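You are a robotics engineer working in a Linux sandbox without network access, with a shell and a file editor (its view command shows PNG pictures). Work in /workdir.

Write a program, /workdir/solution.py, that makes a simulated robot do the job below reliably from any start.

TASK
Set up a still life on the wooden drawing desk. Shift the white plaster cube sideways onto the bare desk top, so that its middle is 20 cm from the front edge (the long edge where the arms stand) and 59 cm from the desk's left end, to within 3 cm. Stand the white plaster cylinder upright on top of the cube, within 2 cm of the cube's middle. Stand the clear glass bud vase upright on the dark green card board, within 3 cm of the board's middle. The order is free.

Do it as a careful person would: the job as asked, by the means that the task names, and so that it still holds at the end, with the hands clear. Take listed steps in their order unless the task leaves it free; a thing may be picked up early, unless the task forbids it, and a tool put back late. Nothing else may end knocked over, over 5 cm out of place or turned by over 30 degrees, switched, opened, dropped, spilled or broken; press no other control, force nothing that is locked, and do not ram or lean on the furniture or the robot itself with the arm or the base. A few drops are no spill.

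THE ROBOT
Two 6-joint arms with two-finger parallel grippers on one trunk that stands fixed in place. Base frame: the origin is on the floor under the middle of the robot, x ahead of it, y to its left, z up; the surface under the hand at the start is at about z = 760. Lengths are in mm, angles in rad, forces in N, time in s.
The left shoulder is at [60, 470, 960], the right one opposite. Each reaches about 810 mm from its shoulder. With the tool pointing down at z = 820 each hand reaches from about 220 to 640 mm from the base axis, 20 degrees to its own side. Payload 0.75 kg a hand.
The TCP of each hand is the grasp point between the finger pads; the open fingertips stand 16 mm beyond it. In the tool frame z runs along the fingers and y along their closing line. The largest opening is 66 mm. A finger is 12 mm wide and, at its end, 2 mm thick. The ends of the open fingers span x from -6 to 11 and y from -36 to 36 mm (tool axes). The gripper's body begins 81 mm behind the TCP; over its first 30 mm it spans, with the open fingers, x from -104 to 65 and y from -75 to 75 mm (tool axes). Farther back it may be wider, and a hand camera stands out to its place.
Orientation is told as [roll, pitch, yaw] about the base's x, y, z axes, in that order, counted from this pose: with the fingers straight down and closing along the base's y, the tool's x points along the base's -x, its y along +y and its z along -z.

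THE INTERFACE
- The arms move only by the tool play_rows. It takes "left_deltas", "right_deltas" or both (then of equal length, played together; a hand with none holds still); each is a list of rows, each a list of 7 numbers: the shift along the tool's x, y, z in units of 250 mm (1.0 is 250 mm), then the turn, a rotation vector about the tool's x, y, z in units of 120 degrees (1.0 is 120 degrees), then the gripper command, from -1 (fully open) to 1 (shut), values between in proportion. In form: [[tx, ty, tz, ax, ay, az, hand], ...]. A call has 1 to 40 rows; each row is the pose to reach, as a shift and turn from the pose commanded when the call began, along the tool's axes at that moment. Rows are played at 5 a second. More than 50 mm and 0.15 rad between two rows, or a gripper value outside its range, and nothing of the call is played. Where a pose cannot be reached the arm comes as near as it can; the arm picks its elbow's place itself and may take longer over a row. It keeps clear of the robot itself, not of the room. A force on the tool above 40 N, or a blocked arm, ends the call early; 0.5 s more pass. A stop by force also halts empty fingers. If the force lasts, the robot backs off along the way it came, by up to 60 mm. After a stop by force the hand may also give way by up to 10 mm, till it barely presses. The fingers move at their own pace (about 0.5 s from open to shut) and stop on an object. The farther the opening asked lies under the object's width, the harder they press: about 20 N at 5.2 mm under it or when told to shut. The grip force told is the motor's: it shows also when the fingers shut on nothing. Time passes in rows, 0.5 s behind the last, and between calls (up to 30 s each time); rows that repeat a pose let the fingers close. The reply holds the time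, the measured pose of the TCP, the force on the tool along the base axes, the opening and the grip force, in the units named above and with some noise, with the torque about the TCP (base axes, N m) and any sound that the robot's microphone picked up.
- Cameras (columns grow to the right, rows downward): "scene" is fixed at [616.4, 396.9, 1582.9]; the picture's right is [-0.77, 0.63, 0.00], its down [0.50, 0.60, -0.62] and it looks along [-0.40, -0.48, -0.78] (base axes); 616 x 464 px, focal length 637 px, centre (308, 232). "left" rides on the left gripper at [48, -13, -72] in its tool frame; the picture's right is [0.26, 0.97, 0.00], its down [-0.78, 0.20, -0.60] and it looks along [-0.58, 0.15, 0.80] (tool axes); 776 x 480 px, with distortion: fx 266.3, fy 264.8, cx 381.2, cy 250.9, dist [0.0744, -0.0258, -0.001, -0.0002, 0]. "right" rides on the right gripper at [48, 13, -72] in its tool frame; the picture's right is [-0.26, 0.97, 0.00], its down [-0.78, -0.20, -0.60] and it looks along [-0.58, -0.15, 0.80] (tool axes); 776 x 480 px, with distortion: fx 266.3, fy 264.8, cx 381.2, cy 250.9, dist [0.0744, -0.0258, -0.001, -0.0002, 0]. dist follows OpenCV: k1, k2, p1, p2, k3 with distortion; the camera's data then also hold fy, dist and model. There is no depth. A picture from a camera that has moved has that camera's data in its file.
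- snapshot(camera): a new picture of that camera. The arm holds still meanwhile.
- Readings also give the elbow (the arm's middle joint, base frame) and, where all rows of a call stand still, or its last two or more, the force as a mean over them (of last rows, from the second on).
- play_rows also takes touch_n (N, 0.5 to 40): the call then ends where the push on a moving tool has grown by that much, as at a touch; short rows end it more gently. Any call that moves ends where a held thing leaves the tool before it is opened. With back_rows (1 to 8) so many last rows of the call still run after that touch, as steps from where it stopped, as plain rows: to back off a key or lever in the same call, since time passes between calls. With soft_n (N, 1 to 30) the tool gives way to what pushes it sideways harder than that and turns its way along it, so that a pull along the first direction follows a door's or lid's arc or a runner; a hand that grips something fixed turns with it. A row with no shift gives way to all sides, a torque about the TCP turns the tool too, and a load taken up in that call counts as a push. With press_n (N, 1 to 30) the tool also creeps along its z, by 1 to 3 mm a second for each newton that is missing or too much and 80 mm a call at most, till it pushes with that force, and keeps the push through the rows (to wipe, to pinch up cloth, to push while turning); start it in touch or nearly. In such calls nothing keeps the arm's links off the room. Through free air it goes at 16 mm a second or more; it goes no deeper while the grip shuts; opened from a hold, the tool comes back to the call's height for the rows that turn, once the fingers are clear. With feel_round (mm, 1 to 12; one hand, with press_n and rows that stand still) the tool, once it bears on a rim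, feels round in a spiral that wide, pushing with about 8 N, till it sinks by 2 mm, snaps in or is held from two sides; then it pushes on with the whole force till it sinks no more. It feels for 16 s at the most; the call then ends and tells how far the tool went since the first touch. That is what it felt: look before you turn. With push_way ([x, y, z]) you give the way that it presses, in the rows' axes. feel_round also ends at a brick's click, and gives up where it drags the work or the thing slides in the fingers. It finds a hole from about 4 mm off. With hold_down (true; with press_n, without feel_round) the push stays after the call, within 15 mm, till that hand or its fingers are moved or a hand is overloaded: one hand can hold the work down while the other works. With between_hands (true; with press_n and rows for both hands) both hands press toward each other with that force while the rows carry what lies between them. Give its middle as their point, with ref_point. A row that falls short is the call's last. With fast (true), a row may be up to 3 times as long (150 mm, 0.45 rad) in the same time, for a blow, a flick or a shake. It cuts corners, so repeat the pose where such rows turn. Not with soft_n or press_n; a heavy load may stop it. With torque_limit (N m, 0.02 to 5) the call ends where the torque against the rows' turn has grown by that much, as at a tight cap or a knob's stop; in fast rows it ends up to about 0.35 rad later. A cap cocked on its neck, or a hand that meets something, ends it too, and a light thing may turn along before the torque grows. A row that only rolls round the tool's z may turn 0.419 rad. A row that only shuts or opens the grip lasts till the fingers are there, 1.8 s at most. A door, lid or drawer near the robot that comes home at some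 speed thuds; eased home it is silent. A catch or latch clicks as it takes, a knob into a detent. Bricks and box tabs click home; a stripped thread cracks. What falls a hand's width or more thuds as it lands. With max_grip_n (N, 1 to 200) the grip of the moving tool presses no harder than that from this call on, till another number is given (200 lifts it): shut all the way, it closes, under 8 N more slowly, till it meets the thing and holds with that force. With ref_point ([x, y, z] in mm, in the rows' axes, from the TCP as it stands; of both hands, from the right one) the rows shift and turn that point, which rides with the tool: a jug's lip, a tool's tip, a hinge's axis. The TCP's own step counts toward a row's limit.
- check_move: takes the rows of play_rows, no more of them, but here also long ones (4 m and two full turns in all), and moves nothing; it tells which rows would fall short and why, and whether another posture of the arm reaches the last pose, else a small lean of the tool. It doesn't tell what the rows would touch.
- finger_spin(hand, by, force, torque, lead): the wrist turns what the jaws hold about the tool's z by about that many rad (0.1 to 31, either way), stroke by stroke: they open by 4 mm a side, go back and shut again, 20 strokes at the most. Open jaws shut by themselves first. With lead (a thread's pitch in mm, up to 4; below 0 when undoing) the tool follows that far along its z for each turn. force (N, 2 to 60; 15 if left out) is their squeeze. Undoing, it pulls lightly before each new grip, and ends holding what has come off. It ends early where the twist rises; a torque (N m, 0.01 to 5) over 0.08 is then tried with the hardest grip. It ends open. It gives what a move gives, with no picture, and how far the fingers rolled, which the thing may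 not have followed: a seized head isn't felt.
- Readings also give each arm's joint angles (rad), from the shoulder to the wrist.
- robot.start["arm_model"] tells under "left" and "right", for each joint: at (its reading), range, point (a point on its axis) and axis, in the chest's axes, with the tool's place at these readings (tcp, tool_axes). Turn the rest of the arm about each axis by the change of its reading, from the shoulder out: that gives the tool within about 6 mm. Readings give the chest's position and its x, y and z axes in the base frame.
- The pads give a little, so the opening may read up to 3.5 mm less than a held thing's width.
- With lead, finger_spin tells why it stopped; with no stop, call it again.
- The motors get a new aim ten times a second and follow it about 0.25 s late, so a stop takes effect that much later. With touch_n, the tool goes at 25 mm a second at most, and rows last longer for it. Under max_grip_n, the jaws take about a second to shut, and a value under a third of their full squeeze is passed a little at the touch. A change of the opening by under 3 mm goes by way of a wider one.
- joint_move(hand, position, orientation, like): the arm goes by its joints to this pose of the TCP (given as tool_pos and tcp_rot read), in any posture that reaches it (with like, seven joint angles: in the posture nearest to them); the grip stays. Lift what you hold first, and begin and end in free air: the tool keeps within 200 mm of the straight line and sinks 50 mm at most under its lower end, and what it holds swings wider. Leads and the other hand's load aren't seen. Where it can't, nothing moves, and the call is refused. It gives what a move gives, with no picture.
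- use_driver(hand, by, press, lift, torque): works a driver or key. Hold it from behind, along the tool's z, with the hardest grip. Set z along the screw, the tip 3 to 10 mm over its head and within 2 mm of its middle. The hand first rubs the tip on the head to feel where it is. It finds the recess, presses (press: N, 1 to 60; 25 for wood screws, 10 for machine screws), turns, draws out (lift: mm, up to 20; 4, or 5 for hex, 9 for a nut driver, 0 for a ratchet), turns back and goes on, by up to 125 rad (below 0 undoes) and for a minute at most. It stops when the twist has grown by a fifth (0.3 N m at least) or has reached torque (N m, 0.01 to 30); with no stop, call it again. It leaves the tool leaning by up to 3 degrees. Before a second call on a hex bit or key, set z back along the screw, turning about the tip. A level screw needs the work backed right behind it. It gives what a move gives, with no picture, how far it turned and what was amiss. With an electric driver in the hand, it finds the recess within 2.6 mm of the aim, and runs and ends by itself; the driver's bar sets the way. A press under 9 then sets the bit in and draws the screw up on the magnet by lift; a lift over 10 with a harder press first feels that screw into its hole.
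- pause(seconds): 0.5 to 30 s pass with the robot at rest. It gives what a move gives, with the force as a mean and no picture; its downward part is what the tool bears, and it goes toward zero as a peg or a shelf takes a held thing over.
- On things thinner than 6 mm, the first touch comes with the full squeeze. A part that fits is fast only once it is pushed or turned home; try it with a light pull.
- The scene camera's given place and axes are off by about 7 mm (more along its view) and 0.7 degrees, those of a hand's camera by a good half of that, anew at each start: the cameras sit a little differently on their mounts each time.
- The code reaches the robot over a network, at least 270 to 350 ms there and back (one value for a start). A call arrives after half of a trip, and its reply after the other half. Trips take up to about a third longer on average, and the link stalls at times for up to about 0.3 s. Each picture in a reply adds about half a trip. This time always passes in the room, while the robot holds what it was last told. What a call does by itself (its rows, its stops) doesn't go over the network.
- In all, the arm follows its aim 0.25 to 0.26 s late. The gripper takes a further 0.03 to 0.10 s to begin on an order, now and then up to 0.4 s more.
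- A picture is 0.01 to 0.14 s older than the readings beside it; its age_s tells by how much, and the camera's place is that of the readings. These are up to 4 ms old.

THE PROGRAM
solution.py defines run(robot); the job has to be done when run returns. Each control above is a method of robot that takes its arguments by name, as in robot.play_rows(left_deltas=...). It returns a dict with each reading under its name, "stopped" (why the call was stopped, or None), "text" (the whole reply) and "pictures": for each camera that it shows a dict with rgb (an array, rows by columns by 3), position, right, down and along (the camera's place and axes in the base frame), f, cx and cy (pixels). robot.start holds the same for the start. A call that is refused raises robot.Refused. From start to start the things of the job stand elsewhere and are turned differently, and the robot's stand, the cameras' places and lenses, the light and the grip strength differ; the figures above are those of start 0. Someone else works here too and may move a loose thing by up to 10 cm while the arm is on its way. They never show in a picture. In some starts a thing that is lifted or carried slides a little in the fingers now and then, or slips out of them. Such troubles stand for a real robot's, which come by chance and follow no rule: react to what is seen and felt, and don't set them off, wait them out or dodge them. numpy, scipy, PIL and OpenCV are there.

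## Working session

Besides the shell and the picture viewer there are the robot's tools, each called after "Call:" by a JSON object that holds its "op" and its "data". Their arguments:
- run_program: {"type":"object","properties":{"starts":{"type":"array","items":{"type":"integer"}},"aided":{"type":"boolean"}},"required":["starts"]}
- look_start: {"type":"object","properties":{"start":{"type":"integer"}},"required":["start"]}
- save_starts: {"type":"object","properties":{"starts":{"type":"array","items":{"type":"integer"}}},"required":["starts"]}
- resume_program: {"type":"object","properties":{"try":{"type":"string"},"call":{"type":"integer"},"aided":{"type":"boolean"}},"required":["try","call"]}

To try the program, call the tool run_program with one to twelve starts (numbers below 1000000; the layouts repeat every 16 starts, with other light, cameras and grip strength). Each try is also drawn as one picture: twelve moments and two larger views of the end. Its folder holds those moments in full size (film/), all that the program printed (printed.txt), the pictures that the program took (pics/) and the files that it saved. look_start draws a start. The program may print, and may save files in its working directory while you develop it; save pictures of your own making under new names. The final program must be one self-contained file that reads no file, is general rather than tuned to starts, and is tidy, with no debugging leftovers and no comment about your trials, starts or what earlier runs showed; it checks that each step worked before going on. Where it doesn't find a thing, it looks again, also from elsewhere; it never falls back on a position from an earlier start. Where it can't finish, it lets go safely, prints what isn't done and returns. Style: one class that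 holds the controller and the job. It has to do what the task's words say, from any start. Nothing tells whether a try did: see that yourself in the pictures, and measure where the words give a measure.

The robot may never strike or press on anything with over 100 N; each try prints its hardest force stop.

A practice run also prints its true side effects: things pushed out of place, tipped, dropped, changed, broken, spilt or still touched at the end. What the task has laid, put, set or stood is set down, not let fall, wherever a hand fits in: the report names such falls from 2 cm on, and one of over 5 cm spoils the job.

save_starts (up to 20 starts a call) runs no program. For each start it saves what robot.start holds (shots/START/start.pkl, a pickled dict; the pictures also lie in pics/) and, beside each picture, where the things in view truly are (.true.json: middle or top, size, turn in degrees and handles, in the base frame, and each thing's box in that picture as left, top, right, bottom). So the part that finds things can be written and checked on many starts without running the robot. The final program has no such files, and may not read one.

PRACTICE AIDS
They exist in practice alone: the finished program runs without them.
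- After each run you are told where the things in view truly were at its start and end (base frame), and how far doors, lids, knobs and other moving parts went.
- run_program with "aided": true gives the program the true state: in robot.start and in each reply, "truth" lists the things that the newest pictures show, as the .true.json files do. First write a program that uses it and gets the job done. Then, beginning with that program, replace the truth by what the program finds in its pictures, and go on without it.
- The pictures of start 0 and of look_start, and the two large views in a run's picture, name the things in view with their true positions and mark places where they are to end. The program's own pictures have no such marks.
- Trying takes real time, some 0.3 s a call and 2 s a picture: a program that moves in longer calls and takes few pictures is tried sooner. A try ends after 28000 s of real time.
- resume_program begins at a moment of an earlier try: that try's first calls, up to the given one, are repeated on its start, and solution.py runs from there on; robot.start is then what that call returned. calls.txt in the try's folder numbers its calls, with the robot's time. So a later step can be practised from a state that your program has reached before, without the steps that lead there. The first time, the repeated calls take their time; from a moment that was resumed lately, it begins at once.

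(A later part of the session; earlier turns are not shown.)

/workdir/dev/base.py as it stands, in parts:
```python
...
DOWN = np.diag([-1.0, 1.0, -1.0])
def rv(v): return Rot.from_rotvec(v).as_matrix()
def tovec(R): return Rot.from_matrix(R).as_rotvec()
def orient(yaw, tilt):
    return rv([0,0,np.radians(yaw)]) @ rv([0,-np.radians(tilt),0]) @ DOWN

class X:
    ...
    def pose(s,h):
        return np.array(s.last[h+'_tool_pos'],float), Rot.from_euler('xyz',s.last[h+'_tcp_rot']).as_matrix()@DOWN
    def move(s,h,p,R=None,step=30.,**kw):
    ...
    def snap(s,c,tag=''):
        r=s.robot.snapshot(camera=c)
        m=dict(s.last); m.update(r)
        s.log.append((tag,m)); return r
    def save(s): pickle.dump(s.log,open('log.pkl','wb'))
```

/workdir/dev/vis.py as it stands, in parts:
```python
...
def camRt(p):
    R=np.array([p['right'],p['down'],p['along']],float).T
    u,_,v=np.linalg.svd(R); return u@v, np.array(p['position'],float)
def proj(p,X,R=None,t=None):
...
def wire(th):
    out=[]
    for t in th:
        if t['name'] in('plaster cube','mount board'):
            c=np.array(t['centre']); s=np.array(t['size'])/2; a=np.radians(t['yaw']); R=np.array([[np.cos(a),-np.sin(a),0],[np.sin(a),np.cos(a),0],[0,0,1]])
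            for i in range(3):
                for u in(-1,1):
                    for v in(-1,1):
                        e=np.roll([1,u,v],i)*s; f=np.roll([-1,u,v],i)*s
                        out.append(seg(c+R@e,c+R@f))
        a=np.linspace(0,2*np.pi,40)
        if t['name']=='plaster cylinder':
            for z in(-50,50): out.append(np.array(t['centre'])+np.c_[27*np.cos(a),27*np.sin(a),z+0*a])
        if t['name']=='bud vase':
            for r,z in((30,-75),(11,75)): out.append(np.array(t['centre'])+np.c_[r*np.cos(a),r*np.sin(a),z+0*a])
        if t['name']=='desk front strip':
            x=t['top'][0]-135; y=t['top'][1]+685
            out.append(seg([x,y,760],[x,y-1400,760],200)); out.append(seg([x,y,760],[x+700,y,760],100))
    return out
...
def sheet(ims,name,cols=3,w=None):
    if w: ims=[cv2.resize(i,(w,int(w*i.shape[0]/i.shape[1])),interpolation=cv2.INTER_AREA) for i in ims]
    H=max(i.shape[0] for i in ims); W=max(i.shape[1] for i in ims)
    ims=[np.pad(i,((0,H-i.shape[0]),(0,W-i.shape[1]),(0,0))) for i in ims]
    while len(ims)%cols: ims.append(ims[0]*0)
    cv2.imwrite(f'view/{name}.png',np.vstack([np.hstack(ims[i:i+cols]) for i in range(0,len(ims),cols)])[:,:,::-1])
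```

View /workdir/view/j.png

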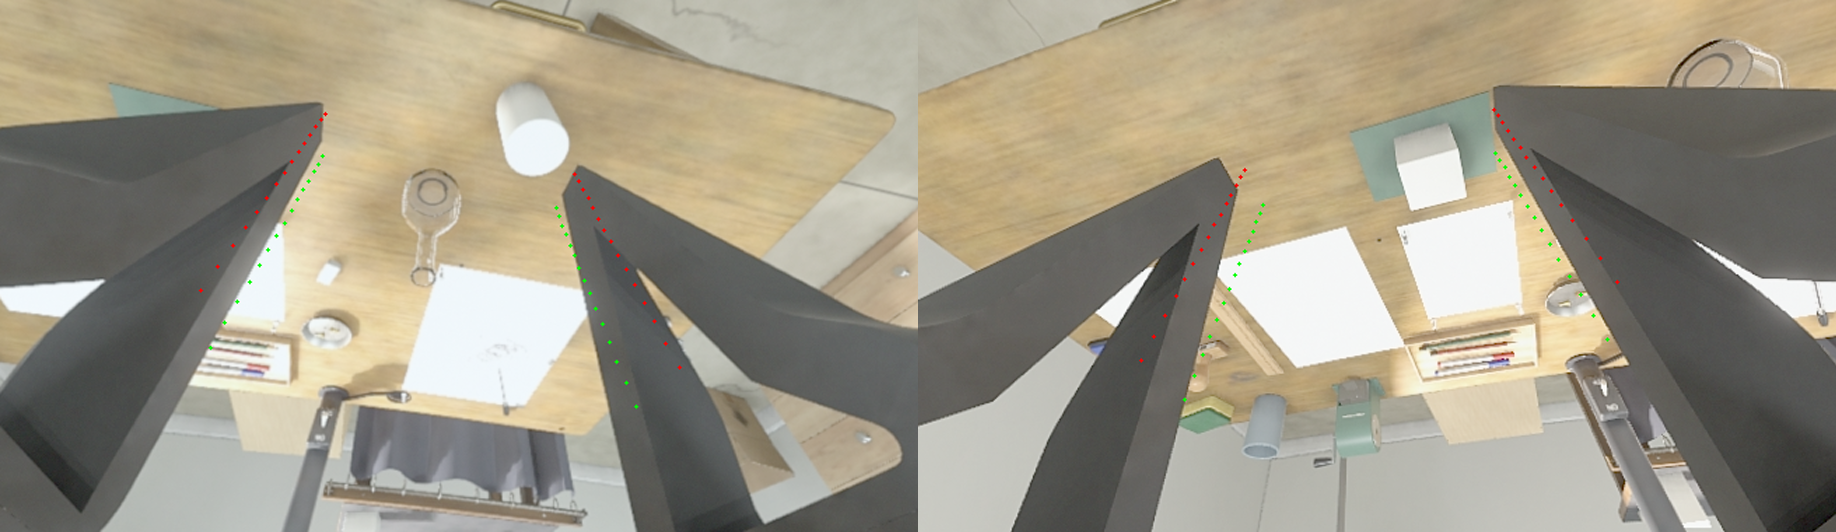

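```bash
cd /workdir; cat > dev/fing.py <<'E'
import sys; sys.path.insert(0,'dev')
from vis import *
from base import *
from scipy.optimize import least_squares
from scipy import ndimage as ndi
def nominal(h):
    s=1 if h=='left' else -1
    R=np.array([[.256*s,.967,0],[-.776,.2055*s,-.5965],[-.577,.1527*s,.8025]]).T
    u,_,v=np.linalg.svd(R); return u@v,np.array([48,-13.*s,-72])
def model(m,w):
    A=np.array([m[0],m[1],16]);B=np.array([m[2],0,16]);A2=np.array([m[0],0,16])
    O=np.array([m[3],m[4],-14]);I=np.array([m[5],m[6],-24])
    segs=[]
    for s in(1,-1):
        for a,b,n in((O,A,24),(A2,B,6),(B,I,24)):
            a=(a+[0,w/2,0])*[1,s,1];b=(b+[0,w/2,0])*[1,s,1]
            if s<0:a,b=b,a
            u=np.linspace(.06,.94,n)[:,None] if n>6 else np.linspace(.25,.75,n)[:,None]
            segs.append((a+(b-a)*u,np.tile((b-a)/np.linalg.norm(b-a),(n,1))))
    return np.vstack([s[0] for s in segs]),np.vstack([s[1] for s in segs])
def pr(P,h,c,X):
    R,t=nominal(h); return proj(P,X,rv(c[3:])@R,t+c[:3])
def normals(P,h,c,m,w):
    X,T=model(m,w); uv=pr(P,h,c,X); d=pr(P,h,c,X+.1*T)-uv; d/=np.linalg.norm(d,axis=1)[:,None]
    return uv,np.c_[-d[:,1],d[:,0]]
data=[]
for s in range(16):
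    d=pickle.load(open(f'shots/{s}/start.pkl','rb'))
    for h in('left','right'): data.append((h,d['pictures'][h],65.8))
L=pickle.load(open('runs/002_start0/log.pkl','rb'))
m=np.array([8,1.5,-1,14,15,-6,0.])
G=[cv2.GaussianBlur(np.log(P['rgb'].max(2).astype(np.float32)+15),(0,0),.8) for h,P,w in data]
Gl=[cv2.GaussianBlur(P['rgb'].mean(2).astype(np.float32),(0,0),.7) for h,P,w in data]
def samp(g,uv): return ndi.map_coordinates(g,[uv[...,1],uv[...,0]],order=1,mode='nearest')
def coarse(i,m):
    h,P,w=data[i]; X,T=model(m,w); uv,n=normals(P,h,np.zeros(6),m,w)
    g=np.stack(np.meshgrid(*[np.arange(-10,10.1,1.)]*3),-1).reshape(-1,3)
    U=pr(P,h,np.zeros(6),X[None]-g[:,None])
    sc=np.clip(samp(G[i],U+5*n)-samp(G[i],U-5*n),-.5,.5).mean(1)
    return np.r_[g[sc.argmax()],0,0,0],sc.max()
def meas(i,c,m,rng):
    h,P,w=data[i]; uv,n=normals(P,h,c,m,w); o=np.arange(-rng,rng+.01,.125)
    U=uv[:,None]+n[:,None]*o[None,:,None]
    e=samp(Gl[i],U+.7*n[:,None])-samp(Gl[i],U-.7*n[:,None])
    k=e.argmax(1); return U[np.arange(len(U)),k],n
# seed from hand-picked corners in the first left picture
pts=np.array([[321,102],[322,137],[578,165],[563,196]])/1.4+[60,100]
lines=np.array([[0,128],[140,460],[820,295],[640,480]])/1.4+[60,100]
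def f0(x):
    m=x[:7];c=np.r_[x[7:],0,0,0];P=data[0][1];r=[]
    for k,s in enumerate((-1,1)):
        Q=pr(P,'left',c,(np.array([[m[0],m[1],16],[m[2],0,16],[m[3],m[4],-14],[m[5],m[6],-24]])+[0,33,0])*[1,s,1])
        r+=list((Q[:2]-pts[2*k:2*k+2]).ravel())
        for j in(0,1):
            d=lines[2*k+j]-pts[2*k+j]; d/=np.linalg.norm(d); e=Q[2+j]-pts[2*k+j]; r.append(d[0]*e[1]-d[1]*e[0])
    return np.r_[r,x[7:]/3,m[6]*3,m[1]-1]
x=least_squares(f0,np.r_[m,0,0,0]).x; print(x.round(1)); m=x[:7]
for rep in range(2):
    C=np.array([coarse(i,m)[0] for i in range(len(data))])
    for rng in(7,4,2):
        M=[meas(i,C[i],m,rng) for i in range(len(data))]
        def f(x):
            m=x[:7];C=x[7:].reshape(-1,6);X=model(m,65.8)[0]
            r=np.concatenate([((pr(P,h,C[i],X)-M[i][0])*M[i][1]).sum(1) for i,(h,P,w) in enumerate(data)])
            r=r/(1+(r/.5)**2)**.25*2
            return np.r_[r,(C[:,:3]/3).ravel(),(C[:,3:]/.006).ravel()]
        s=least_squares(f,np.r_[m,C.ravel()],x_scale='jac',max_nfev=12); m=s.x[:7];C=s.x[7:].reshape(-1,6)
        print(rng,m.round(2),np.median(abs(s.fun[:-192]))/2)
C[:,3:]=np.degrees(C[:,3:]); np.set_printoptions(suppress=True)
print(C[:4].round(2)); print(C[::2].mean(0).round(2),C[1::2].mean(0).round(2),C.std(0).round(2),abs(C).max(0).round(1))
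E
time python3 dev/fing.py
```

```text
[ 9.   0.2 -0.5 15.4 11.8 -6.2  0.3  0.   0.9  1.2]
7 [  8.72   2.94  -0.69  15.01  15.14 -13.27   3.2 ] 0.11622716523110738
4 [  8.97   2.24  -0.76  15.18  14.65 -14.65   3.74] 0.10998645055605662
2 [  8.99   2.19  -0.75  15.22  14.51 -14.73   3.77] 0.1144690119701986
7 [  8.93   2.37  -0.76  15.13  14.82 -14.83   3.82] 0.11229319919078119
4 [  8.97   2.25  -0.76  15.22  14.52 -14.73   3.77] 0.10950734220366512
2 [  8.99   2.17  -0.76  15.19  14.63 -14.73   3.77] 0.11806207407219707
[[ 0.45  0.66  0.79 -0.11 -0.02  0.22]
 [-5.35  0.82  5.73 -0.06 -0.12  0.21]
 [ 2.36 -0.15 -4.39 -0.38 -0.19  0.1 ]
 [-3.   -0.71  2.14 -0.17  0.09 -0.21]]
[ 0.26  1.01  0.38 -0.12  0.01 -0.13] [-0.26  0.38  0.29 -0.1  -0.   -0.07] [3.41 2.5  4.22 0.23 0.2  0.22] [ 6.6  8.5 11.   0.8  0.4  0.5]
real	0m28.454s
user	0m37.281s
sys	0m0.843s
```

```bash
cd /workdir; cat > dev/err.py <<'E'
import sys; sys.path.insert(0,'dev')
from vis import *
from base import *
from scipy.optimize import least_squares
from scipy import ndimage as ndi
np.set_printoptions(suppress=True,linewidth=200)
def nominal(h):
    s=1 if h=='left' else -1
    R=np.array([[.256*s,.967,0],[-.776,.2055*s,-.5965],[-.577,.1527*s,.8025]]).T
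    u,_,v=np.linalg.svd(R); return u@v,np.array([48,-13.*s,-72])
def samp(g,uv):
    uv=np.nan_to_num(uv,nan=-9).astype(np.float32); sh=uv.shape[:-1]; uv=uv.reshape(-1,sh[-1],2)
    return cv2.remap(g,uv[...,0],uv[...,1],cv2.INTER_LINEAR,borderMode=cv2.BORDER_REPLICATE).reshape(*sh,-1)
def world(th,eye):
    S=[]
    T={t['name']:t for t in th}
    ox,oy=np.array(T['desk front strip']['top'][:2])-[355,-65]
    def poly(c,n):
        for i in range(len(c)): S.append((np.array(c[i-1],float),np.array(c[i],float),n))
    poly(np.array([[740,-169,760],[740,-21,760],[530,-21,760],[530,-169,760]])+[ox,oy,0],20)
    poly(np.array([[811,-436,760],[806,-226,760],[509,-234,760],[514,-444,760]])+[ox,oy,0],20)
    c=np.array(T['mount board']['centre']); poly(c+[[50,75,1],[50,-75,1],[-50,-75,1],[-50,75,1]],20)
    S.append((np.array([220+ox,600+oy,757]),np.array([220+ox,-700+oy,757]),100))
    S.append((np.array([240+ox,620+oy,757]),np.array([900+ox,620+oy,757]),50))
    c=np.array(T['plaster cube']['centre'])
    for i in range(3):
        for u in(-1,1):
            for v in(-1,1):
                if max(np.roll([0,u,0],i)@(eye-c),np.roll([0,0,v],i)@(eye-c))>30:
                    S.append((c+np.roll([1,u,v],i)*29.6,c+np.roll([-1,u,v],i)*29.6,14))
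    X=np.vstack([a+(b-a)*np.linspace(.08,.92,n)[:,None] for a,b,n in S]); D=np.vstack([np.tile((b-a)/np.linalg.norm(b-a),(n,1)) for a,b,n in S])
    return X,D
def fit(r,h,mount,th):
    P=r['pictures'][h]; Rn,tn=nominal(h); Rc,tc=camRt(P); R=Rc@Rn.T; p=tc-R@tn
    Rm=rv(mount[3:])@Rn; tm=tn+mount[:3]
    def pr(e,X): Re=rv(e[3:])@R; return proj(P,X,Re@Rm,p+e[:3]+Re@tm)
    g=cv2.GaussianBlur(P['rgb'].astype(np.float32),(0,0),.8)
    dark=cv2.dilate((P['rgb'].max(2)<52).astype(np.uint8),np.ones((9,9))).astype(np.float32)
    X,D=world(th,tc)
    def geo(e):
        uv=pr(e,X); d=pr(e,X+.1*D)-uv; d/=np.linalg.norm(d,axis=1)[:,None]; return uv,np.c_[-d[:,1],d[:,0]]
    def valid(U): return (U[...,0]>3)&(U[...,0]<772)&(U[...,1]>3)&(U[...,1]<476)&(samp(dark,U)[...,0]<.1)
    uv,n=geo(np.zeros(6)); best=(-1,0)
    rng=np.random.default_rng(0)
    E=rng.normal(size=(3000,6))*[3,3,3,.035,.035,.035]
    for it in range(3):
        U=np.array([pr(e,X) for e in E]); k=(5,3,2)[it]
        sc=np.nansum(np.minimum(np.linalg.norm(samp(g,U+k*n)-samp(g,U-k*n),axis=-1),50)*valid(U),1)
        top=E[np.argsort(-sc)[:20]]; e=top[0]; E=np.repeat(top,40,0)+rng.normal(size=(800,6))*np.array([3,3,3,.012,.012,.012])/(it+1)
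    for w in(6,4,2.5,2):
        uv,n=geo(e); o=np.arange(-w,w+.01,.2); U=uv[:,None]+n[:,None]*o[None,:,None]
        s=np.nan_to_num(np.linalg.norm(samp(g,U+n[:,None])-samp(g,U-n[:,None]),axis=-1)*valid(U)); k=s.argmax(1); ok=s.max(1)>12
        M=U[np.arange(len(U)),k][ok]
        so=least_squares(lambda e:np.r_[np.nan_to_num(((pr(e,X[ok])-M)*n[ok]).sum(1)),e[:3]/30],e,loss='cauchy',f_scale=.7,x_scale=[1,1,1,.005,.005,.005]); e=so.x
    return e,p,R,ok.sum(),np.median(abs(so.fun))
if __name__=='__main__':
  L=pickle.load(open('runs/002_start0/log.pkl','rb'))
  th=json.load(open('shots/0/pics/000_scene.true.json'))['things']
  mounts={'left':np.r_[.45,.66,.79,np.radians([-.11,-.02,.22])],'right':np.r_[-5.35,.82,5.73,np.radians([-.06,-.12,.21])]}
  for tag,r in L:
    if tag=='jaw': continue
    for h in r['pictures']:
        if h=='scene': continue
        e,p,R,n,res=fit(r,h,mounts[h],th)
        print(h[0],p.round(),np.degrees(np.delete(r[h+'_joint angles'],2)).round(),'dp',e[:3].round(1),'rot',np.degrees(e[3:]).round(1),'tool',np.degrees(R.T@e[3:]).round(1),n,round(res,2))
E
time python3 dev/err.py 2>&1 | grep -v Warn
```

```text
r [ 304. -184. 1074.] [50.  4. 83.  0. 94. 50.] dp [ 0.5  6.3 -1.1] rot [ 0.4 -1.7 -2.2] tool [-0.4 -1.7  2.2] 365 0.2
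l [ 274.   96. 1081.] [ 60.  16.  65.   0. 100.  60.] dp [ 1.6 -3.2  2.1] rot [-2.2  0.4 -1.2] tool [2.1 0.4 1.2] 139 0.23
l [ 302.  299. 1075.] [ 35. -11. 100.   0.  93.  35.] dp [-3.5 -2.8 -1.1] rot [-1.8 -1.3 -1.2] tool [ 1.8 -1.3  1.2] 164 0.4
r [ 402. -199. 1000.] [38. 15. 81.  0. 83. 39.] dp [ 0.3  5.3 -0.8] rot [ 0.  -1.8 -2. ] tool [ 0.  -1.8  2. ] 300 0.2
r [ 473. -160.  920.] [37. 35. 65.  0. 80. 37.] dp [-0.2  4.6 -0.8] rot [ 0.  -1.8 -1.9] tool [-0.  -1.8  1.9] 283 0.2
r [ 470. -161.  868.] [37. 37. 71.  0. 72. 37.] dp [-0.4  4.6 -0.8] rot [ 0.1 -1.8 -1.8] tool [-0.1 -1.8  1.8] 275 0.21
r [ 451. -161.  881.] [ 47.  23. 100. -34.  41.  70.] dp [-4.1  8.4  1.9] rot [ 1.9 -1.  -0.3] tool [-1.4 -1.   1.2] 230 0.2
r [ 470. -201.  906.] [ 32.  19.  97.   7.  44. -18.] dp [-1.3  4.8  2. ] rot [ 0.3 -1.3 -1.7] tool [ 1.2 -1.1  1.4] 236 0.22
r [ 484. -180.  905.] [ 34.  34.  69.  -0.  76. -56.] dp [-1.7  5.6 -0.9] rot [-0.3 -2.1 -1.9] tool [2.1 0.3 1.9] 275 0.2
r [ 480. -202.  879.] [ 22.  28.  92.  35.  54. -87.] dp [-2.2  2.4 -1.7] rot [-1.3 -0.8 -2.4] tool [1.9 1.3 1.7] 218 0.22
r [ 482. -221.  885.] [  14.   27.   99.   56.   56. -110.] dp [-3.5  1.5 -3.5] rot [-1.9  0.3 -2.4] tool [1.5 1.9 1.9] 226 0.21
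r [471. -61. 899.] [ 37.  37.  71.  28.  57. -65.] dp [-2.3  4.2 -1.4] rot [-0.5 -1.  -2.4] tool [2.  0.5 1.6] 74 0.19
r [ 402. -201.  995.] [ 31.  34.  57.  17. 115.  35.] dp [-1.2  4.5 -4.9] rot [-1.5 -1.8 -2.3] tool [ 0.1 -1.8  2.7] 262 0.2
r [ 400. -201. 1001.] [39. 15. 81. -0. 83. 39.] dp [ 0.3  5.3 -0.2] rot [ 0.  -1.8 -2. ] tool [-0.  -1.8  2. ] 299 0.21
r [ 298. -402. 1052.] [ 16. -21. 113.   1.  88.  15.] dp [ 2.   2.2 -0.5] rot [-0.7 -1.8 -2.1] tool [ 0.7 -1.8  2.1] 175 0.27
l [ 351.  501. 1000.] [ -6. -12. 114.   0.  77.  -6.] dp [  3.8  22.1 -31.6] rot [ -4.2 -35.2  -8.5] tool [  4.4 -35.2   8.5] 60 0.28
l [350. 551. 897.] [-16.  -2. 125.   0.  57. -16.] dp [ 0.5 -0.   0.3] rot [-0.7 47.4  7.2] tool [ 1.  47.4 -7.3] 14 0.74
l [349. 550. 899.] [-12.  17. 105.  -6.  88. -10.] dp [13.1 -3.   4.5] rot [-0.8  3.7  0.2] tool [0.8 3.7 0.2] 28 0.2
l [ 352.  300. 1019.] [ 30.  -3. 102.  -1.  82.   1.] dp [-3.  -5.6  0.3] rot [-1.6 -0.7 -0.6] tool [ 1.1 -1.4  0.6] 146 0.31
l [ 401.   98. 1023.] [48. 15. 79. -1. 65.  3.] dp [-0.4 -4.4  5.3] rot [-1.6 -0.3 -0.9] tool [ 1.2 -1.3  0.6] 290 0.22
l [400. -50. 998.] [57. 23. 90. -7.  8.  7.] dp [-1.3 -1.6  7. ] rot [-1.4 -0.8 -0.2] tool [ 0.2 -1.6  0. ] 141 0.2
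l [ 452. -120.  950.] [57. 43. 63. -1. 14.  1.] dp [-1.  -1.3  7.6] rot [-1.4 -0.9 -0.2] tool [ 0.2 -1.6  0.1] 131 0.17
l [ 399.  103. 1016.] [48. 15. 81. -1. 65.  3.] dp [ 0.  -4.3  5.3] rot [-1.6 -0.3 -0.9] tool [ 1.2 -1.3  0.5] 265 0.23
l [420. 171. 962.] [ 37.   1. 123.  48.   8. -53.] dp [-0.3  2.8  6.2] rot [-0.1 -1.2  0.9] tool [-1.2 -0.9  0.1] 270 0.22
l [ 299.  301. 1081.] [ 36. -12. 100.  -0.  93.  36.] dp [-2.8 -8.4  0.7] rot [-1.4 -1.2 -1. ] tool [ 1.4 -1.1  1. ] 172 0.41
real	0m9.990s
user	0m10.094s
sys	0m0.617s
```

```bash
cd /workdir; cat > dev/a.py <<'E'
from err import *
L=pickle.load(open('runs/002_start0/log.pkl','rb'))
th=json.load(open('shots/0/pics/000_scene.true.json'))['things']
mounts={'left':np.r_[.45,.66,.79,np.radians([-.11,-.02,.22])],'right':np.r_[-5.35,.82,5.73,np.radians([-.06,-.12,.21])]}
AM=L[0][1]['arm_model']
def fk(h,q):
    m=AM[h]; R=np.eye(3); t=np.array([0,0,960.]); P=[];A=[]
    for i in (0,1,3,4,5,6):
        a=np.array(m['axis'][i]);a/=np.linalg.norm(a); c=np.array(m['point'][i]); P.append(R@c+t);A.append(R@a)
        Q=rv(a*(q[i]-m['at'][i])); t=t+R@(c-Q@c); R=R@Q
    p=R@m['tcp']+t; A=np.array(A)
    return p,R@np.array(m['tool_axes']).T,np.vstack([np.cross(A,p-np.array(P)).T,A.T])
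for h in('right','left'):
    Js=[];Es=[]
    for tag,r in L:
        if tag=='jaw' or h not in r['pictures']: continue
        e,p,R,n,res=fit(r,h,mounts[h],th)
        if n<100 or res>.3: continue
        pf,Rf,J=fk(h,r[h+'_joint angles']); print('fk-cam',(pf-p).round(1),np.degrees(tovec(Rf@R.T)).round(2),'read-cam',(r[h+'_tool_pos']-p).round(1))
        Js.append(J);Es.append(e)
    W=np.array([1,1,1,200,200,200.])
    A=np.vstack([J*W[:,None] for J in Js]); b=np.concatenate([e*W for e in Es])
    d=np.linalg.lstsq(A,b,rcond=None)[0]; print(h,np.degrees(d).round(2))
    print(((b-A@d).reshape(-1,6)/W*[1,1,1,57,57,57]).round(1))
E
time python3 dev/a.py 2>&1 | grep -v Warn
```

```text
fk-cam [-0.5  0.7  0.1] [ 0.06 -0.05 -0.03] read-cam [-0.8  0.4 -0.3]
fk-cam [-0.8  0.3 -0.6] [-0.09  0.12 -0.04] read-cam [-0.8  0.7 -0.5]
fk-cam [-0.7  0.3  0. ] [-0.05  0.07 -0.01] read-cam [-0.8  0.4 -0.3]
fk-cam [-0.8  1.5 -0. ] [ 0.02 -0.04  0.07] read-cam [-0.4  0.8  0. ]
fk-cam [-0.5  0.6 -0.1] [-0.04  0.04  0.  ] read-cam [-0.4  0.8 -0.1]
fk-cam [-0.8  1.  -0.1] [ 0.02  0.04 -0.02] read-cam [-1.1  0.9 -0.4]
fk-cam [-1.3  0.3 -0.5] [-0.05  0.08 -0.05] read-cam [-0.9  0.6 -0.2]
fk-cam [-1.8  1.3 -0.5] [-0.22  0.11 -0.  ] read-cam [-1.5  1.3 -0.3]
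fk-cam [-0.6  1.1  0.4] [-0.   -0.02 -0.09] read-cam [-0.9  1.1 -0.1]
fk-cam [-0.9  0.9 -0.3] [ 0.02 -0.01 -0.  ] read-cam [-1.1  0.7 -0.6]
fk-cam [-0.5  0.6 -0.2] [-0.05  0.04 -0.03] read-cam [-0.6  0.5 -0.1]
fk-cam [-0.7  0.2 -0.3] [-0.05  0.03 -0.11] read-cam [-0.6  0.5 -0.4]
right [ 0.94 -0.51  0.93 -1.11 -2.01  3.03]
[[ 0.3  2.5  0.5 -0.1  0.2 -0. ]
 [ 0.1  0.9  0.1 -0.1  0.1 -0.1]
 [ 0.  -1.  -0.6 -0.1  0.1 -0. ]
 [ 0.  -1.  -0.7 -0.1  0.1 -0.1]
 [ 0.  -0.3  0.4 -0.3  0.1 -0.2]
 [-0.1  0.   1.1 -0.3 -0.1 -0.1]
 [-1.6  0.  -0.8 -0.3 -0.2 -0.1]
 [-0.8 -0.4  0.3 -0.3 -0.6 -0.3]
 [-0.7 -0.5  0.6 -0.3 -0.7 -0.5]
 [-0.7 -0.6 -1.4  0.2  0.1 -0. ]
 [ 0.1  0.9  0.7 -0.1  0.2 -0. ]
 [-0.6  1.3  2.2 -0.1  0.  -0. ]]
fk-cam [ 0.  -0.1  0.3] [-0.02  0.04  0.05] read-cam [-0.2 -0.2  0.5]
fk-cam [-0.4 -0.8  0.8] [-0.12  0.02  0.  ] read-cam [-0.4 -0.5  1.4]
fk-cam [-0.4 -0.8  0.4] [-0.03  0.06 -0.03] read-cam [ 0.  -0.6  0.7]
fk-cam [-0.8 -1.   0. ] [ 0.06  0.03 -0.08] read-cam [-0.1 -0.8  0.8]
fk-cam [-0.4 -0.6 -0.6] [ 0.07  0.07 -0.04] read-cam [-0.  -0.7 -0.3]
fk-cam [ 0.1 -0.5  1.2] [-0.04 -0.03  0.01] read-cam [-0.2 -0.7  0.6]
left [ 0.01 -0.61  0.4   0.95 -1.36 -0.98]
[[ 3.3  0.6 -0.4 -0.3  0.4 -0. ]
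 [ 0.4 -0.6  0.9 -0.   0.3 -0.1]
 [-0.6 -0.6 -0.6 -0.  -0.1  0.1]
 [-0.9  0.2 -0.9 -0.  -0.1  0.1]
 [ 0.7 -0.5  1.  -0.   0.3 -0. ]
 [-2.5  0.5  1.5  0.2  0.1  0.1]]
real	0m10.576s
user	0m10.379s
sys	0m0.731s
```

```bash
cd /workdir; cat dev/base.py > solution.py; cat >> solution.py <<'E'

def run(robot):
    x=X(robot)
    trace=[]
    play=robot.play_rows
    class W:
        start=robot.start
        def play_rows(s,**k):
            r=play(**k); trace.append((k,{a:b for a,b in r.items() if a not in('pictures','truth')})); return r
        def snapshot(s,**k): return robot.snapshot(**k)
    x.robot=W()
    T={t['name']:t for t in robot.start['truth']}
    v=np.array(T['bud vase']['centre']); c=np.array(T['plaster cylinder']['centre'])
    x.move('right',[380,-300,950],orient(45,10)); x.move('right',[450,-180,900],orient(90,25))
    rng=np.random.default_rng(0)
    for i in range(40):
        p,R=x.pose('right')
        d=rng.normal(size=3)*rng.choice([2,6,15])+0.3*(np.array([450,-180,910])-p)
        w=rng.normal(size=3)*rng.choice([0,.02,.05])
        x.move('right',p+d,rv(w)@R,step=rng.choice([5,30]))
        if i%10==0:
            x.last=robot.pause(seconds=2); trace.append(({},dict(x.last)))
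    x.move('right',[380,-300,1000],orient(45,10))
    for th in(v,c):
      a=np.degrees(np.arctan2(th[1]-470,th[0]-60))
      for back,z,yaw,t in[(0,1040,a,0),(0,960,a,0),(60,960,a,0),(60,940,a,25),(30,935,a,35),(80,960,a+40,10),(-30,980,a,-15)]:
        u=np.array([np.cos(np.radians(yaw)),np.sin(np.radians(yaw))])
        p=[*(th[:2]-back*u),z]
        x.move('left',p,orient(yaw,t));x.snap('left')
    x.move('left',[300,400,1050],orient(0,0)); x.snap('scene')
    x.save(); pickle.dump(trace,open('trace.pkl','wb'))
E
sed -i 's/^        print(h,.t.,s.last/        0 and print(h,"t",s.last/' solution.py
```

```text
(no output)
```

Call:
{"op": "run_program", "data": {"starts": [4,6], "aided": true}}

```text
start 4: the program ran to its end; ended at 127 s after 77 calls; force stops 0; side effects: none; picture: runs/003_start4/film.png
truly, at the start (base frame, mm): plaster cube middle [430.0, -110.0, 792.0], turned -90.0 degrees; desk front strip top [355.0, -65.0, 760.0], turned -90.0 degrees; plaster cylinder middle [377.0, 176.0, 810.0], turned -148.0 degrees; bud vase middle [525.0, 134.0, 835.0], turned -14.0 degrees; mount board middle [430.0, -110.0, 761.0], turned -90.0 degrees; push pin middle [555.0, 203.0, 773.0], turned -90.0 degrees; push pin middle [538.0, -29.0, 773.0], turned -90.0 degrees; pen drawer middle [426.0, 240.0, 665.0], slid to 0.0 (shut 0.0, open 300.0); eraser middle [600.0, 45.0, 766.0], turned -20.0 degrees; push pin middle [538.0, -161.0, 773.0], turned -90.0 degrees
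truly, at the end (base frame, mm): plaster cube middle [430.0, -110.0, 792.0], turned -90.0 degrees; desk front strip top [355.0, -65.0, 760.0], turned -90.0 degrees; plaster cylinder middle [377.0, 176.0, 810.0], turned -148.0 degrees; bud vase middle [525.0, 134.0, 835.0], turned -14.0 degrees; mount board middle [430.0, -110.0, 761.0], turned -90.0 degrees; push pin middle [538.0, -161.0, 773.0], turned -90.0 degrees; spare sheet middle [660.0, -335.0, 760.0], its own corners [[509.0, -234.0, 760.0], [514.0, -444.0, 760.0], [811.0, -436.0, 760.0], [806.0, -226.0, 760.0]], 100% lying open; push pin middle [538.0, -29.0, 773.0], turned -90.0 degrees; block magnet middle [563.0, 436.0, 763.0], turned -66.0 degrees; wing nut middle [580.0, 567.0, 816.0], turned -90.0 degrees; washer middle [580.0, 567.0, 804.0], turned -90.0 degrees; washer middle [580.0, 567.0, 802.0], turned -90.0 degrees; pencil study sheet middle [635.0, -95.0, 760.0], its own corners [[530.0, -21.0, 760.0], [530.0, -169.0, 760.0], [740.0, -169.0, 760.0], [740.0, -21.0, 760.0]], 100% lying open; hex lock nut middle [580.0, 567.0, 797.0], turned -90.0 degrees; ruler middle [660.0, -475.0, 761.0], turned -2.0 degrees; mount board middle [550.0, -585.0, 761.0], turned -87.0 degrees
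truly, parts that move: pen drawer slides from 0 (shut) to 300 (open) mm: 0 at the start, 0 to 0 on the way, 0 at the end; tool drawer slides from 0 (shut) to 300 (open) mm: 0 at the start, 0 to 0 on the way, 0 at the end

start 6: the program ran to its end; ended at 125 s after 77 calls; force stops 0; side effects: none; picture: runs/003_start6/film.png
truly, at the start (base frame, mm): plaster cube middle [430.0, -110.0, 792.0], turned -90.0 degrees; desk front strip top [355.0, -65.0, 760.0], turned -90.0 degrees; plaster cylinder middle [328.0, 174.0, 810.0], turned -163.0 degrees; bud vase middle [462.0, 178.0, 835.0], turned 131.0 degrees; mount board middle [430.0, -110.0, 761.0], turned -90.0 degrees; push pin middle [538.0, -161.0, 773.0], turned -90.0 degrees; push pin middle [538.0, -29.0, 773.0], turned -90.0 degrees; push pin middle [555.0, 204.0, 773.0], turned -90.0 degrees; eraser middle [600.0, 45.0, 766.0], turned -20.0 degrees; pencil study sheet middle [635.0, -95.0, 760.0], its own corners [[530.0, -21.0, 760.0], [530.0, -169.0, 760.0], [740.0, -169.0, 760.0], [740.0, -21.0, 760.0]], 100% lying open; block magnet middle [563.0, 436.0, 763.0], turned -66.0 degrees
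truly, at the end (base frame, mm): plaster cube middle [430.0, -110.0, 792.0], turned -90.0 degrees; desk front strip top [355.0, -65.0, 760.0], turned -90.0 degrees; plaster cylinder middle [328.0, 174.0, 810.0], turned -163.0 degrees; bud vase middle [462.0, 178.0, 835.0], turned 131.0 degrees; mount board middle [430.0, -110.0, 761.0], turned -90.0 degrees; push pin middle [538.0, -161.0, 773.0], turned -90.0 degrees; spare sheet middle [660.0, -335.0, 760.0], its own corners [[509.0, -234.0, 760.0], [514.0, -444.0, 760.0], [811.0, -436.0, 760.0], [806.0, -226.0, 760.0]], 100% lying open; push pin middle [538.0, -29.0, 773.0], turned -90.0 degrees; block magnet middle [563.0, 436.0, 763.0], turned -66.0 degrees; pencil study sheet middle [635.0, -95.0, 760.0], its own corners [[530.0, -21.0, 760.0], [530.0, -169.0, 760.0], [740.0, -169.0, 760.0], [740.0, -21.0, 760.0]], 100% lying open; ruler middle [660.0, -475.0, 761.0], turned -2.0 degrees; mount board middle [550.0, -585.0, 761.0], turned -87.0 degrees; push pin middle [555.0, 204.0, 773.0], turned -90.0 degrees; push pin middle [732.0, -161.0, 773.0], turned -90.0 degrees
truly, parts that move: tool drawer slides from 0 (shut) to 300 (open) mm: 0 at the start, 0 to 0 on the way, 0 at the end; pen drawer slides from 0 (shut) to 300 (open) mm: 0 at the start, 0 to 0 on the way, 0 at the end
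```

```bash
cd /workdir; cat > dev/kin.py <<'E'
from base import *
IDX=[0,1,3,4,5,6]
def fk(m,q):
    R=np.eye(3); t=np.array([0,0,960.]); P=[];A=[]
    for k,i in enumerate(IDX):
        a=np.array(m['axis'][i]);a/=np.linalg.norm(a); c=np.array(m['point'][i]); P.append(R@c+t);A.append(R@a)
        Q=rv(a*(q[k]-m['at'][i])); t=t+R@(c-Q@c); R=R@Q
    p=R@m['tcp']+t; A=np.array(A)
    u,_,v=np.linalg.svd(R@np.array(m['tool_axes']).T)
    return p,u@v,np.vstack([np.cross(A,p-np.array(P)).T,A.T])
def ik(m,p,R,q):
    q=q.copy()
    for i in range(10):
        a,B,J=fk(m,q); q+=np.linalg.solve(J,np.r_[p-a,tovec(R@B.T)])
    return q
E
cat > dev/a.py <<'E'
from vis import *
from kin import *
import matplotlib; matplotlib.use('Agg')
import matplotlib.pyplot as plt
E
python3 dev/a.py; cat > dev/a.py <<'E'
from vis import *
from kin import *
np.set_printoptions(suppress=True,linewidth=200)
for s in(4,):
    L=pickle.load(open(f'runs/003_start{s}/log.pkl','rb')); T=pickle.load(open(f'runs/003_start{s}/trace.pkl','rb'))
    S=L[0][1]; h='right'; m=S['arm_model'][h]; q0=np.array(S[h+'_joint angles'])[IDX]
    p,R,J=fk(m,q0); R=DOWN
    # command: same wrist point
    p=p-200*fk(m,q0)[1][:,2]+200*R[:,2]
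    qc0=ik(m,p,R,q0)
    for k,r in T[:36]:
        if k and h+'_deltas' not in k: continue
        if k:
            row=np.array(k[h+'_deltas'][-1]); p=p+R@row[:3]*250; R=R@rv(row[3:6]*np.radians(120))
        q=np.array(r[h+'_joint angles'])[IDX]; qc=ik(m,p,R,q)
        f=lambda v:' '.join('%4d'%round(x*1000) for x in v)
        print('dcmd',f(qc-qc0),'| dq',f(q-q0),'| lag',f(qc-q),'|',len(k.get(h+'_deltas',[])))
        q0,qc0=q,qc
ims=[]
for s in(4,6):
    L=pickle.load(open(f'runs/003_start{s}/log.pkl','rb'))
    ims+=[L[i][1]['pictures']['left']['rgb'][:300,200:600] for i in (1,2,3,4,5,7)]
sheet(ims,'l',4)
E
python3 dev/a.py
```

```text
dcmd -593 -297  835   75 -712 -1413 | dq -597 -293  829   75 -703 -1410 | lag    4   -4    6    0  -22   -2 | 14
dcmd   27  414 -360  402  -57 -981 | dq   28  391 -333  396  -70 -974 | lag    4   19  -21    7   -8   -8 | 10
dcmd    0   -1  -10   -3    9    6 | dq    0    7  -18    4   14   -5 | lag    3   11  -13   -1  -13    2 | 2
dcmd    0    0    0    0    0    0 | dq    0    0   -2    0    0    0 | lag    3   11  -11   -1  -13    2 | 0
dcmd   -4  -92  186   12 -190  -84 | dq   -7  -59  171   12 -181  -85 | lag    6  -22    4   -1  -21    3 | 2
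dcmd    8   -1  -22  -13   17   24 | dq    9   -7    0  -16    7   24 | lag    5  -16  -18    2  -11    3 | 3
dcmd   56   18  -66 -112  -15  143 | dq   52    0  -62  -99  -16  134 | lag    9    2  -22  -11  -10   12 | 2
dcmd    0  -15   24   12   -6   28 | dq    4    0   -2    0    0   30 | lag    6  -13    4    1  -17   10 | 2
dcmd  -20  115 -103  148   48 -124 | dq  -16   85  -82  138   40 -112 | lag    2   17  -17   10   -9   -2 | 10
dcmd   -5  -24   11   -5   14    4 | dq   -3    0   -2    0   12    4 | lag    0   -8   -4    5   -7   -2 | 2
dcmd  -68  -30   17   32   42   -6 | dq  -70  -14   12   36   44   -9 | lag    2  -23    0    1   -9    2 | 9
dcmd  -10  -41   19    6   33  -34 | dq  -14  -42   19    7   35  -33 | lag    6  -22    0    0  -12    1 | 2
dcmd  -71  -15   25   17   25  -76 | dq  -70  -14   23   12   23  -73 | lag    5  -22    3    5   -9   -2 | 10
dcmd   23   62  -48   70   26 -112 | dq   23   27  -35   67   29 -107 | lag    5   12  -10    7  -13   -7 | 8
dcmd    0    0    0    0    0    0 | dq    0    1   -1    5    0   -5 | lag    5   11   -9    2  -13   -2 | 0
dcmd   14   -2   37   15  -36  -14 | dq   10    0   26   12  -31  -14 | lag    9    9    3    5  -17   -3 | 2
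dcmd   33  -11   13  -30  -43   15 | dq   33    0   12  -26  -37   14 | lag    9   -1    4    1  -23   -2 | 2
dcmd    0   53  -42  -78   45   12 | dq    2   37  -23  -73   33    5 | lag    7   15  -16   -4  -11    6 | 7
dcmd   54    3   46   16  -66   18 | dq   54    5   26    9  -59   18 | lag    6   13    4    3  -18    5 | 2
dcmd  -16  -13  -19    5   32  -36 | dq  -12    0    0    3   23  -25 | lag    3    0  -15    6   -9   -6 | 4
dcmd    4  -15  -14  -17   -3   16 | dq    2    0  -19  -16    7   16 | lag    5  -15  -10    5  -19   -6 | 4
dcmd   12  -19   -1  -41   -1   30 | dq   10  -14    0  -33   -6   23 | lag    7  -20  -12   -3  -14    1 | 2
dcmd  -14  -13  -18   13   -3  -52 | dq   -9   -9  -21    5    2  -44 | lag    2  -23   -9    5  -19   -7 | 2
dcmd    0   -4   -7   -5   10    7 | dq    0   -5   -1   -3    2    2 | lag    2  -22  -15    4  -11   -2 | 2
dcmd   18   -6    9   -3  -10   16 | dq   13   -7    0   -2   -2   12 | lag    7  -21   -6    3  -19    3 | 3
dcmd    0    0    0    0    0    0 | dq    0   -1    0    0    0    0 | lag    7  -20   -6    3  -19    3 | 0
dcmd  -13   34    8   21  -31  -41 | dq   -7    1    0   14  -30  -33 | lag    1   13    2   10  -20   -5 | 6
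dcmd    8   17  -42  -39   61   38 | dq    1   12  -20  -23   44   24 | lag    7   18  -19   -5   -3    8 | 2
dcmd    1  -14   19   11  -23   18 | dq    2    2    0    2   -7   23 | lag    6    2    0    3  -19    3 | 2
dcmd   -6  -30   56   46  -45  -29 | dq   -2   -3   47   39  -42  -21 | lag    3  -25    9   11  -22   -5 | 2
dcmd   16   -7  -14  -13   10   31 | dq   11  -11    4   -4    2   24 | lag    8  -20   -9    1  -14    2 | 2
dcmd   -6  -23  -16  -30   36   14 | dq   -4  -21   -7  -23   30    7 | lag    5  -22  -19   -6   -8    9 | 2
dcmd  -22  -19   40   63  -32  -85 | dq  -21  -21   21   53  -23  -78 | lag    4  -20    0    4  -17    2 | 2
dcmd   58   28  -59  -74   29  131 | dq   53    0  -40  -70   24  125 | lag    9    8  -19    0  -11    7 | 2
dcmd  -32   12   45   32  -36  -70 | dq  -26    6   26   28  -28  -61 | lag    3   14    0    4  -19   -2 | 7
dcmd   -5   -7    7   -9  -15   14 | dq   -4    0    9   -7  -17    9 | lag    2    7   -2    2  -16    3 | 2Traceback (most recent call last):
  File "/workdir/dev/a.py", line 3, in <module>
    import matplotlib; matplotlib.use('Agg')
    ^^^^^^^^^^^^^^^^^
ModuleNotFoundError: No module named 'matplotlib'
```

View /workdir/view/l.png

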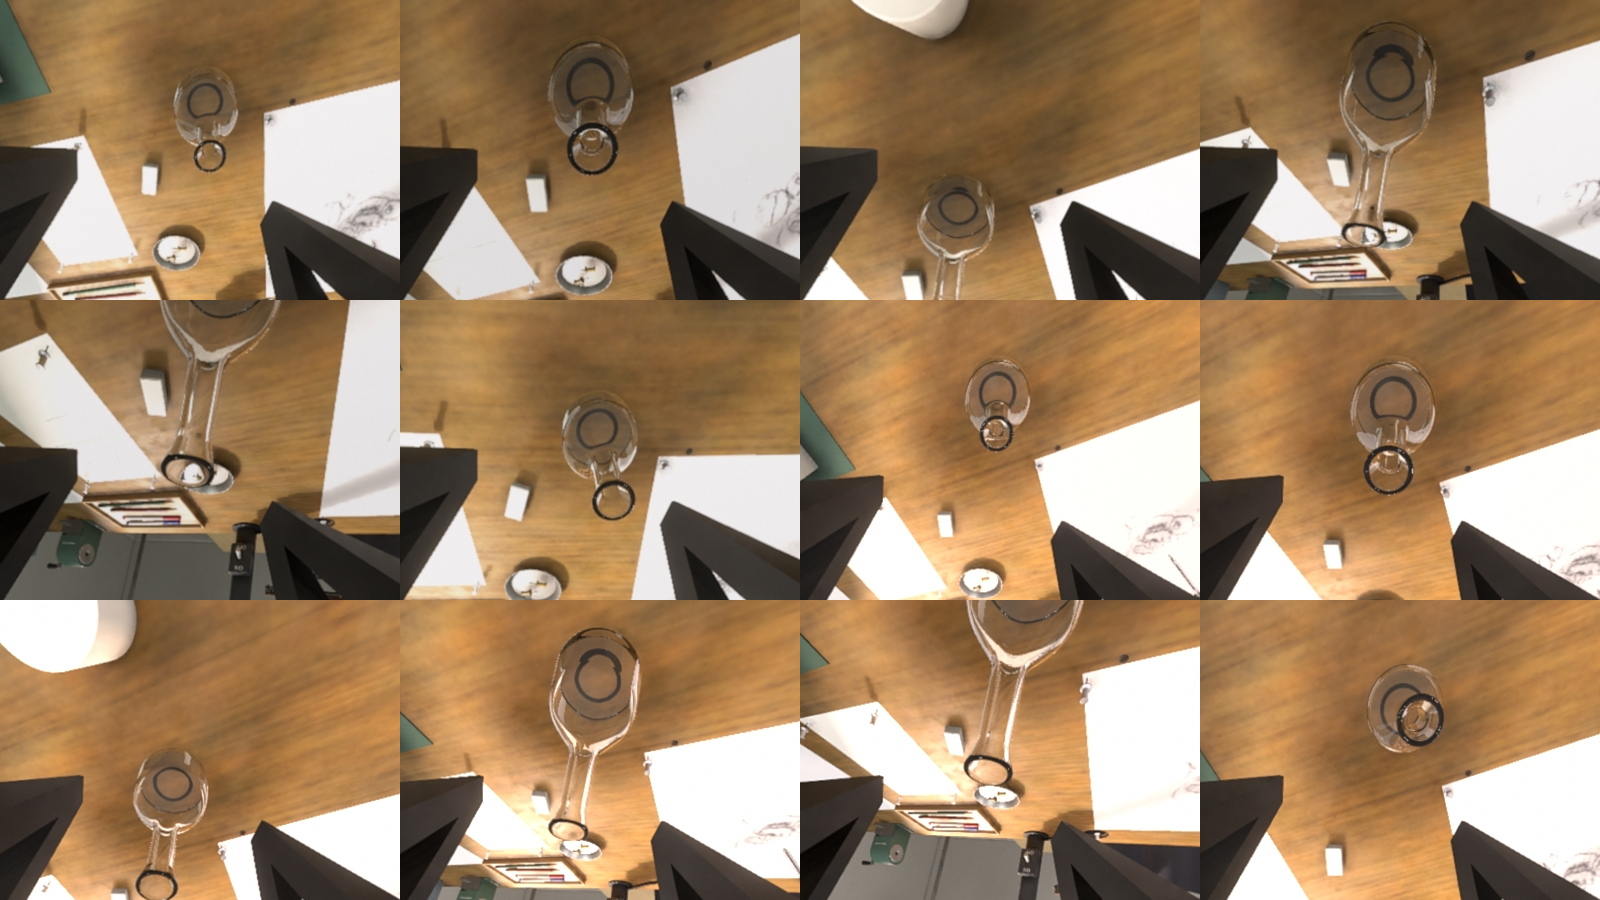

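```bash
cd /workdir; cat > dev/a.py <<'E'
from vis import *
from kin import *
np.set_printoptions(suppress=True,linewidth=200)
for s in(4,6):
  L=pickle.load(open(f'runs/003_start{s}/log.pkl','rb')); T=pickle.load(open(f'runs/003_start{s}/trace.pkl','rb'))
  for h in('right','left'):
    S=L[0][1]; m=S['arm_model'][h]; q0=np.array(S[h+'_joint angles'])[IDX]
    p,R,J=fk(m,q0)
    D=[]
    for k,r in T:
        if not k or h+'_deltas' not in k: continue
        row=np.array(k[h+'_deltas'][-1]); p=p+R@row[:3]*250; R=R@rv(row[3:6]*np.radians(120))
        q=np.array(r[h+'_joint angles'])[IDX]; qc=ik(m,p,R,q); J=fk(m,q)[2]
        tau=J[:3].T@r[h+'_force']/1000+J[3:].T@r[h+'_ft_torque']
        D.append((q-q0,qc-q,tau)); q0=q
    D=np.array(D); print(s,h)
    for j in range(6):
        a=D[D[:,0,j]>.005,1,j]*1000; b=D[D[:,0,j]<-.005,1,j]*1000
        c=np.polyfit(D[:,2,j],D[:,1,j]*1000,1)
        print('  j',j,'up %.1f+-%.1f dn %.1f+-%.1f band %.1f mid %.1f'%(a.mean(),a.std(),b.mean(),b.std(),(a.mean()-b.mean())/2,(a.mean()+b.mean())/2),'lag/tau',c.round(1),'res %.1f'%np.std(np.polyval(c,D[:,2,j])-D[:,1,j]*1000))
E
python3 dev/a.py
```

```text
4 right
  j 0 up 4.4+-2.2 dn 0.7+-2.1 band 1.9 mid 2.5 lag/tau [-0.5  2.2] res 2.7
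  j 1 up 9.1+-2.6 dn -25.5+-5.1 band 17.3 mid -8.2 lag/tau [-3.3 -7.7] res 14.1
  j 2 up 7.9+-3.0 dn -10.3+-4.8 band 9.1 mid -1.2 lag/tau [-2.1 -0.4] res 4.1
  j 3 up -8.6+-3.9 dn -15.1+-4.2 band 3.2 mid -11.9 lag/tau [  1.5 -11.1] res 4.7
  j 4 up 0.6+-4.1 dn -7.2+-4.0 band 3.9 mid -3.3 lag/tau [ 0.9 -3.4] res 5.0
  j 5 up 12.1+-5.3 dn 4.0+-4.3 band 4.0 mid 8.1 lag/tau [37.   8.1] res 5.8
4 left
  j 0 up -196.2+-125.0 dn -725.6+-1443.2 band 264.7 mid -460.9 lag/tau [ 780.3 -353.8] res 911.2
  j 1 up 2341.4+-5243.6 dn 467.9+-214.7 band 936.8 mid 1404.6 lag/tau [-722.  1458.5] res 3583.2
  j 2 up -756.1+-358.0 dn -3721.3+-7638.8 band 1482.6 mid -2238.7 lag/tau [  -34.5 -1974.6] res 5050.8
  j 3 up -2363.6+-4893.4 dn 163.0+-97.3 band -1263.3 mid -1100.3 lag/tau [-3869.2  -882.8] res 3019.8
  j 4 up 2579.7+-4716.6 dn 494.2+-298.8 band 1042.7 mid 1537.0 lag/tau [ 163.5 1274.5] res 2880.4
  j 5 up -592.0+-298.7 dn 691.2+-4717.5 band -641.6 mid 49.6 lag/tau [-34373.4    142.2] res 2884.4
6 right
  j 0 up 6.0+-1.7 dn 0.1+-1.6 band 2.9 mid 3.1 lag/tau [-0.5  2.8] res 3.2
  j 1 up 16.2+-2.9 dn -24.6+-4.7 band 20.4 mid -4.2 lag/tau [-4.5 -3.2] res 15.2
  j 2 up 6.5+-3.8 dn -11.0+-4.7 band 8.8 mid -2.2 lag/tau [-2.2 -2. ] res 3.9
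  j 3 up -9.3+-3.1 dn -16.8+-3.0 band 3.7 mid -13.0 lag/tau [  3.6 -12.4] res 4.3
  j 4 up 2.7+-3.5 dn -5.1+-4.8 band 3.9 mid -1.2 lag/tau [ 1.2 -1.2] res 4.9
  j 5 up 12.6+-3.6 dn 3.7+-4.3 band 4.5 mid 8.2 lag/tau [12.5  8.3] res 5.8
6 left
  j 0 up -35.3+-30.9 dn -21.7+-17.4 band -6.8 mid -28.5 lag/tau [  6.6 -26.8] res 28.5
  j 1 up 803.9+-2091.8 dn 4.5+-36.4 band 399.7 mid 404.2 lag/tau [ 48.3 432.9] res 1576.4
  j 2 up -27.9+-37.9 dn -2557.2+-5058.4 band 1264.6 mid -1292.5 lag/tau [ -92.5 -928.5] res 3132.3
  j 3 up -3.8+-1.7 dn 72.0+-84.1 band -37.9 mid 34.1 lag/tau [-14.4  26.8] res 58.3
  j 4 up 1297.0+-2530.0 dn 34.0+-36.5 band 631.5 mid 665.5 lag/tau [148.6 476.9] res 1538.7
  j 5 up -101.2+-99.8 dn -48.9+-42.6 band -26.2 mid -75.1 lag/tau [-75.2 -75.6] res 82.6
```

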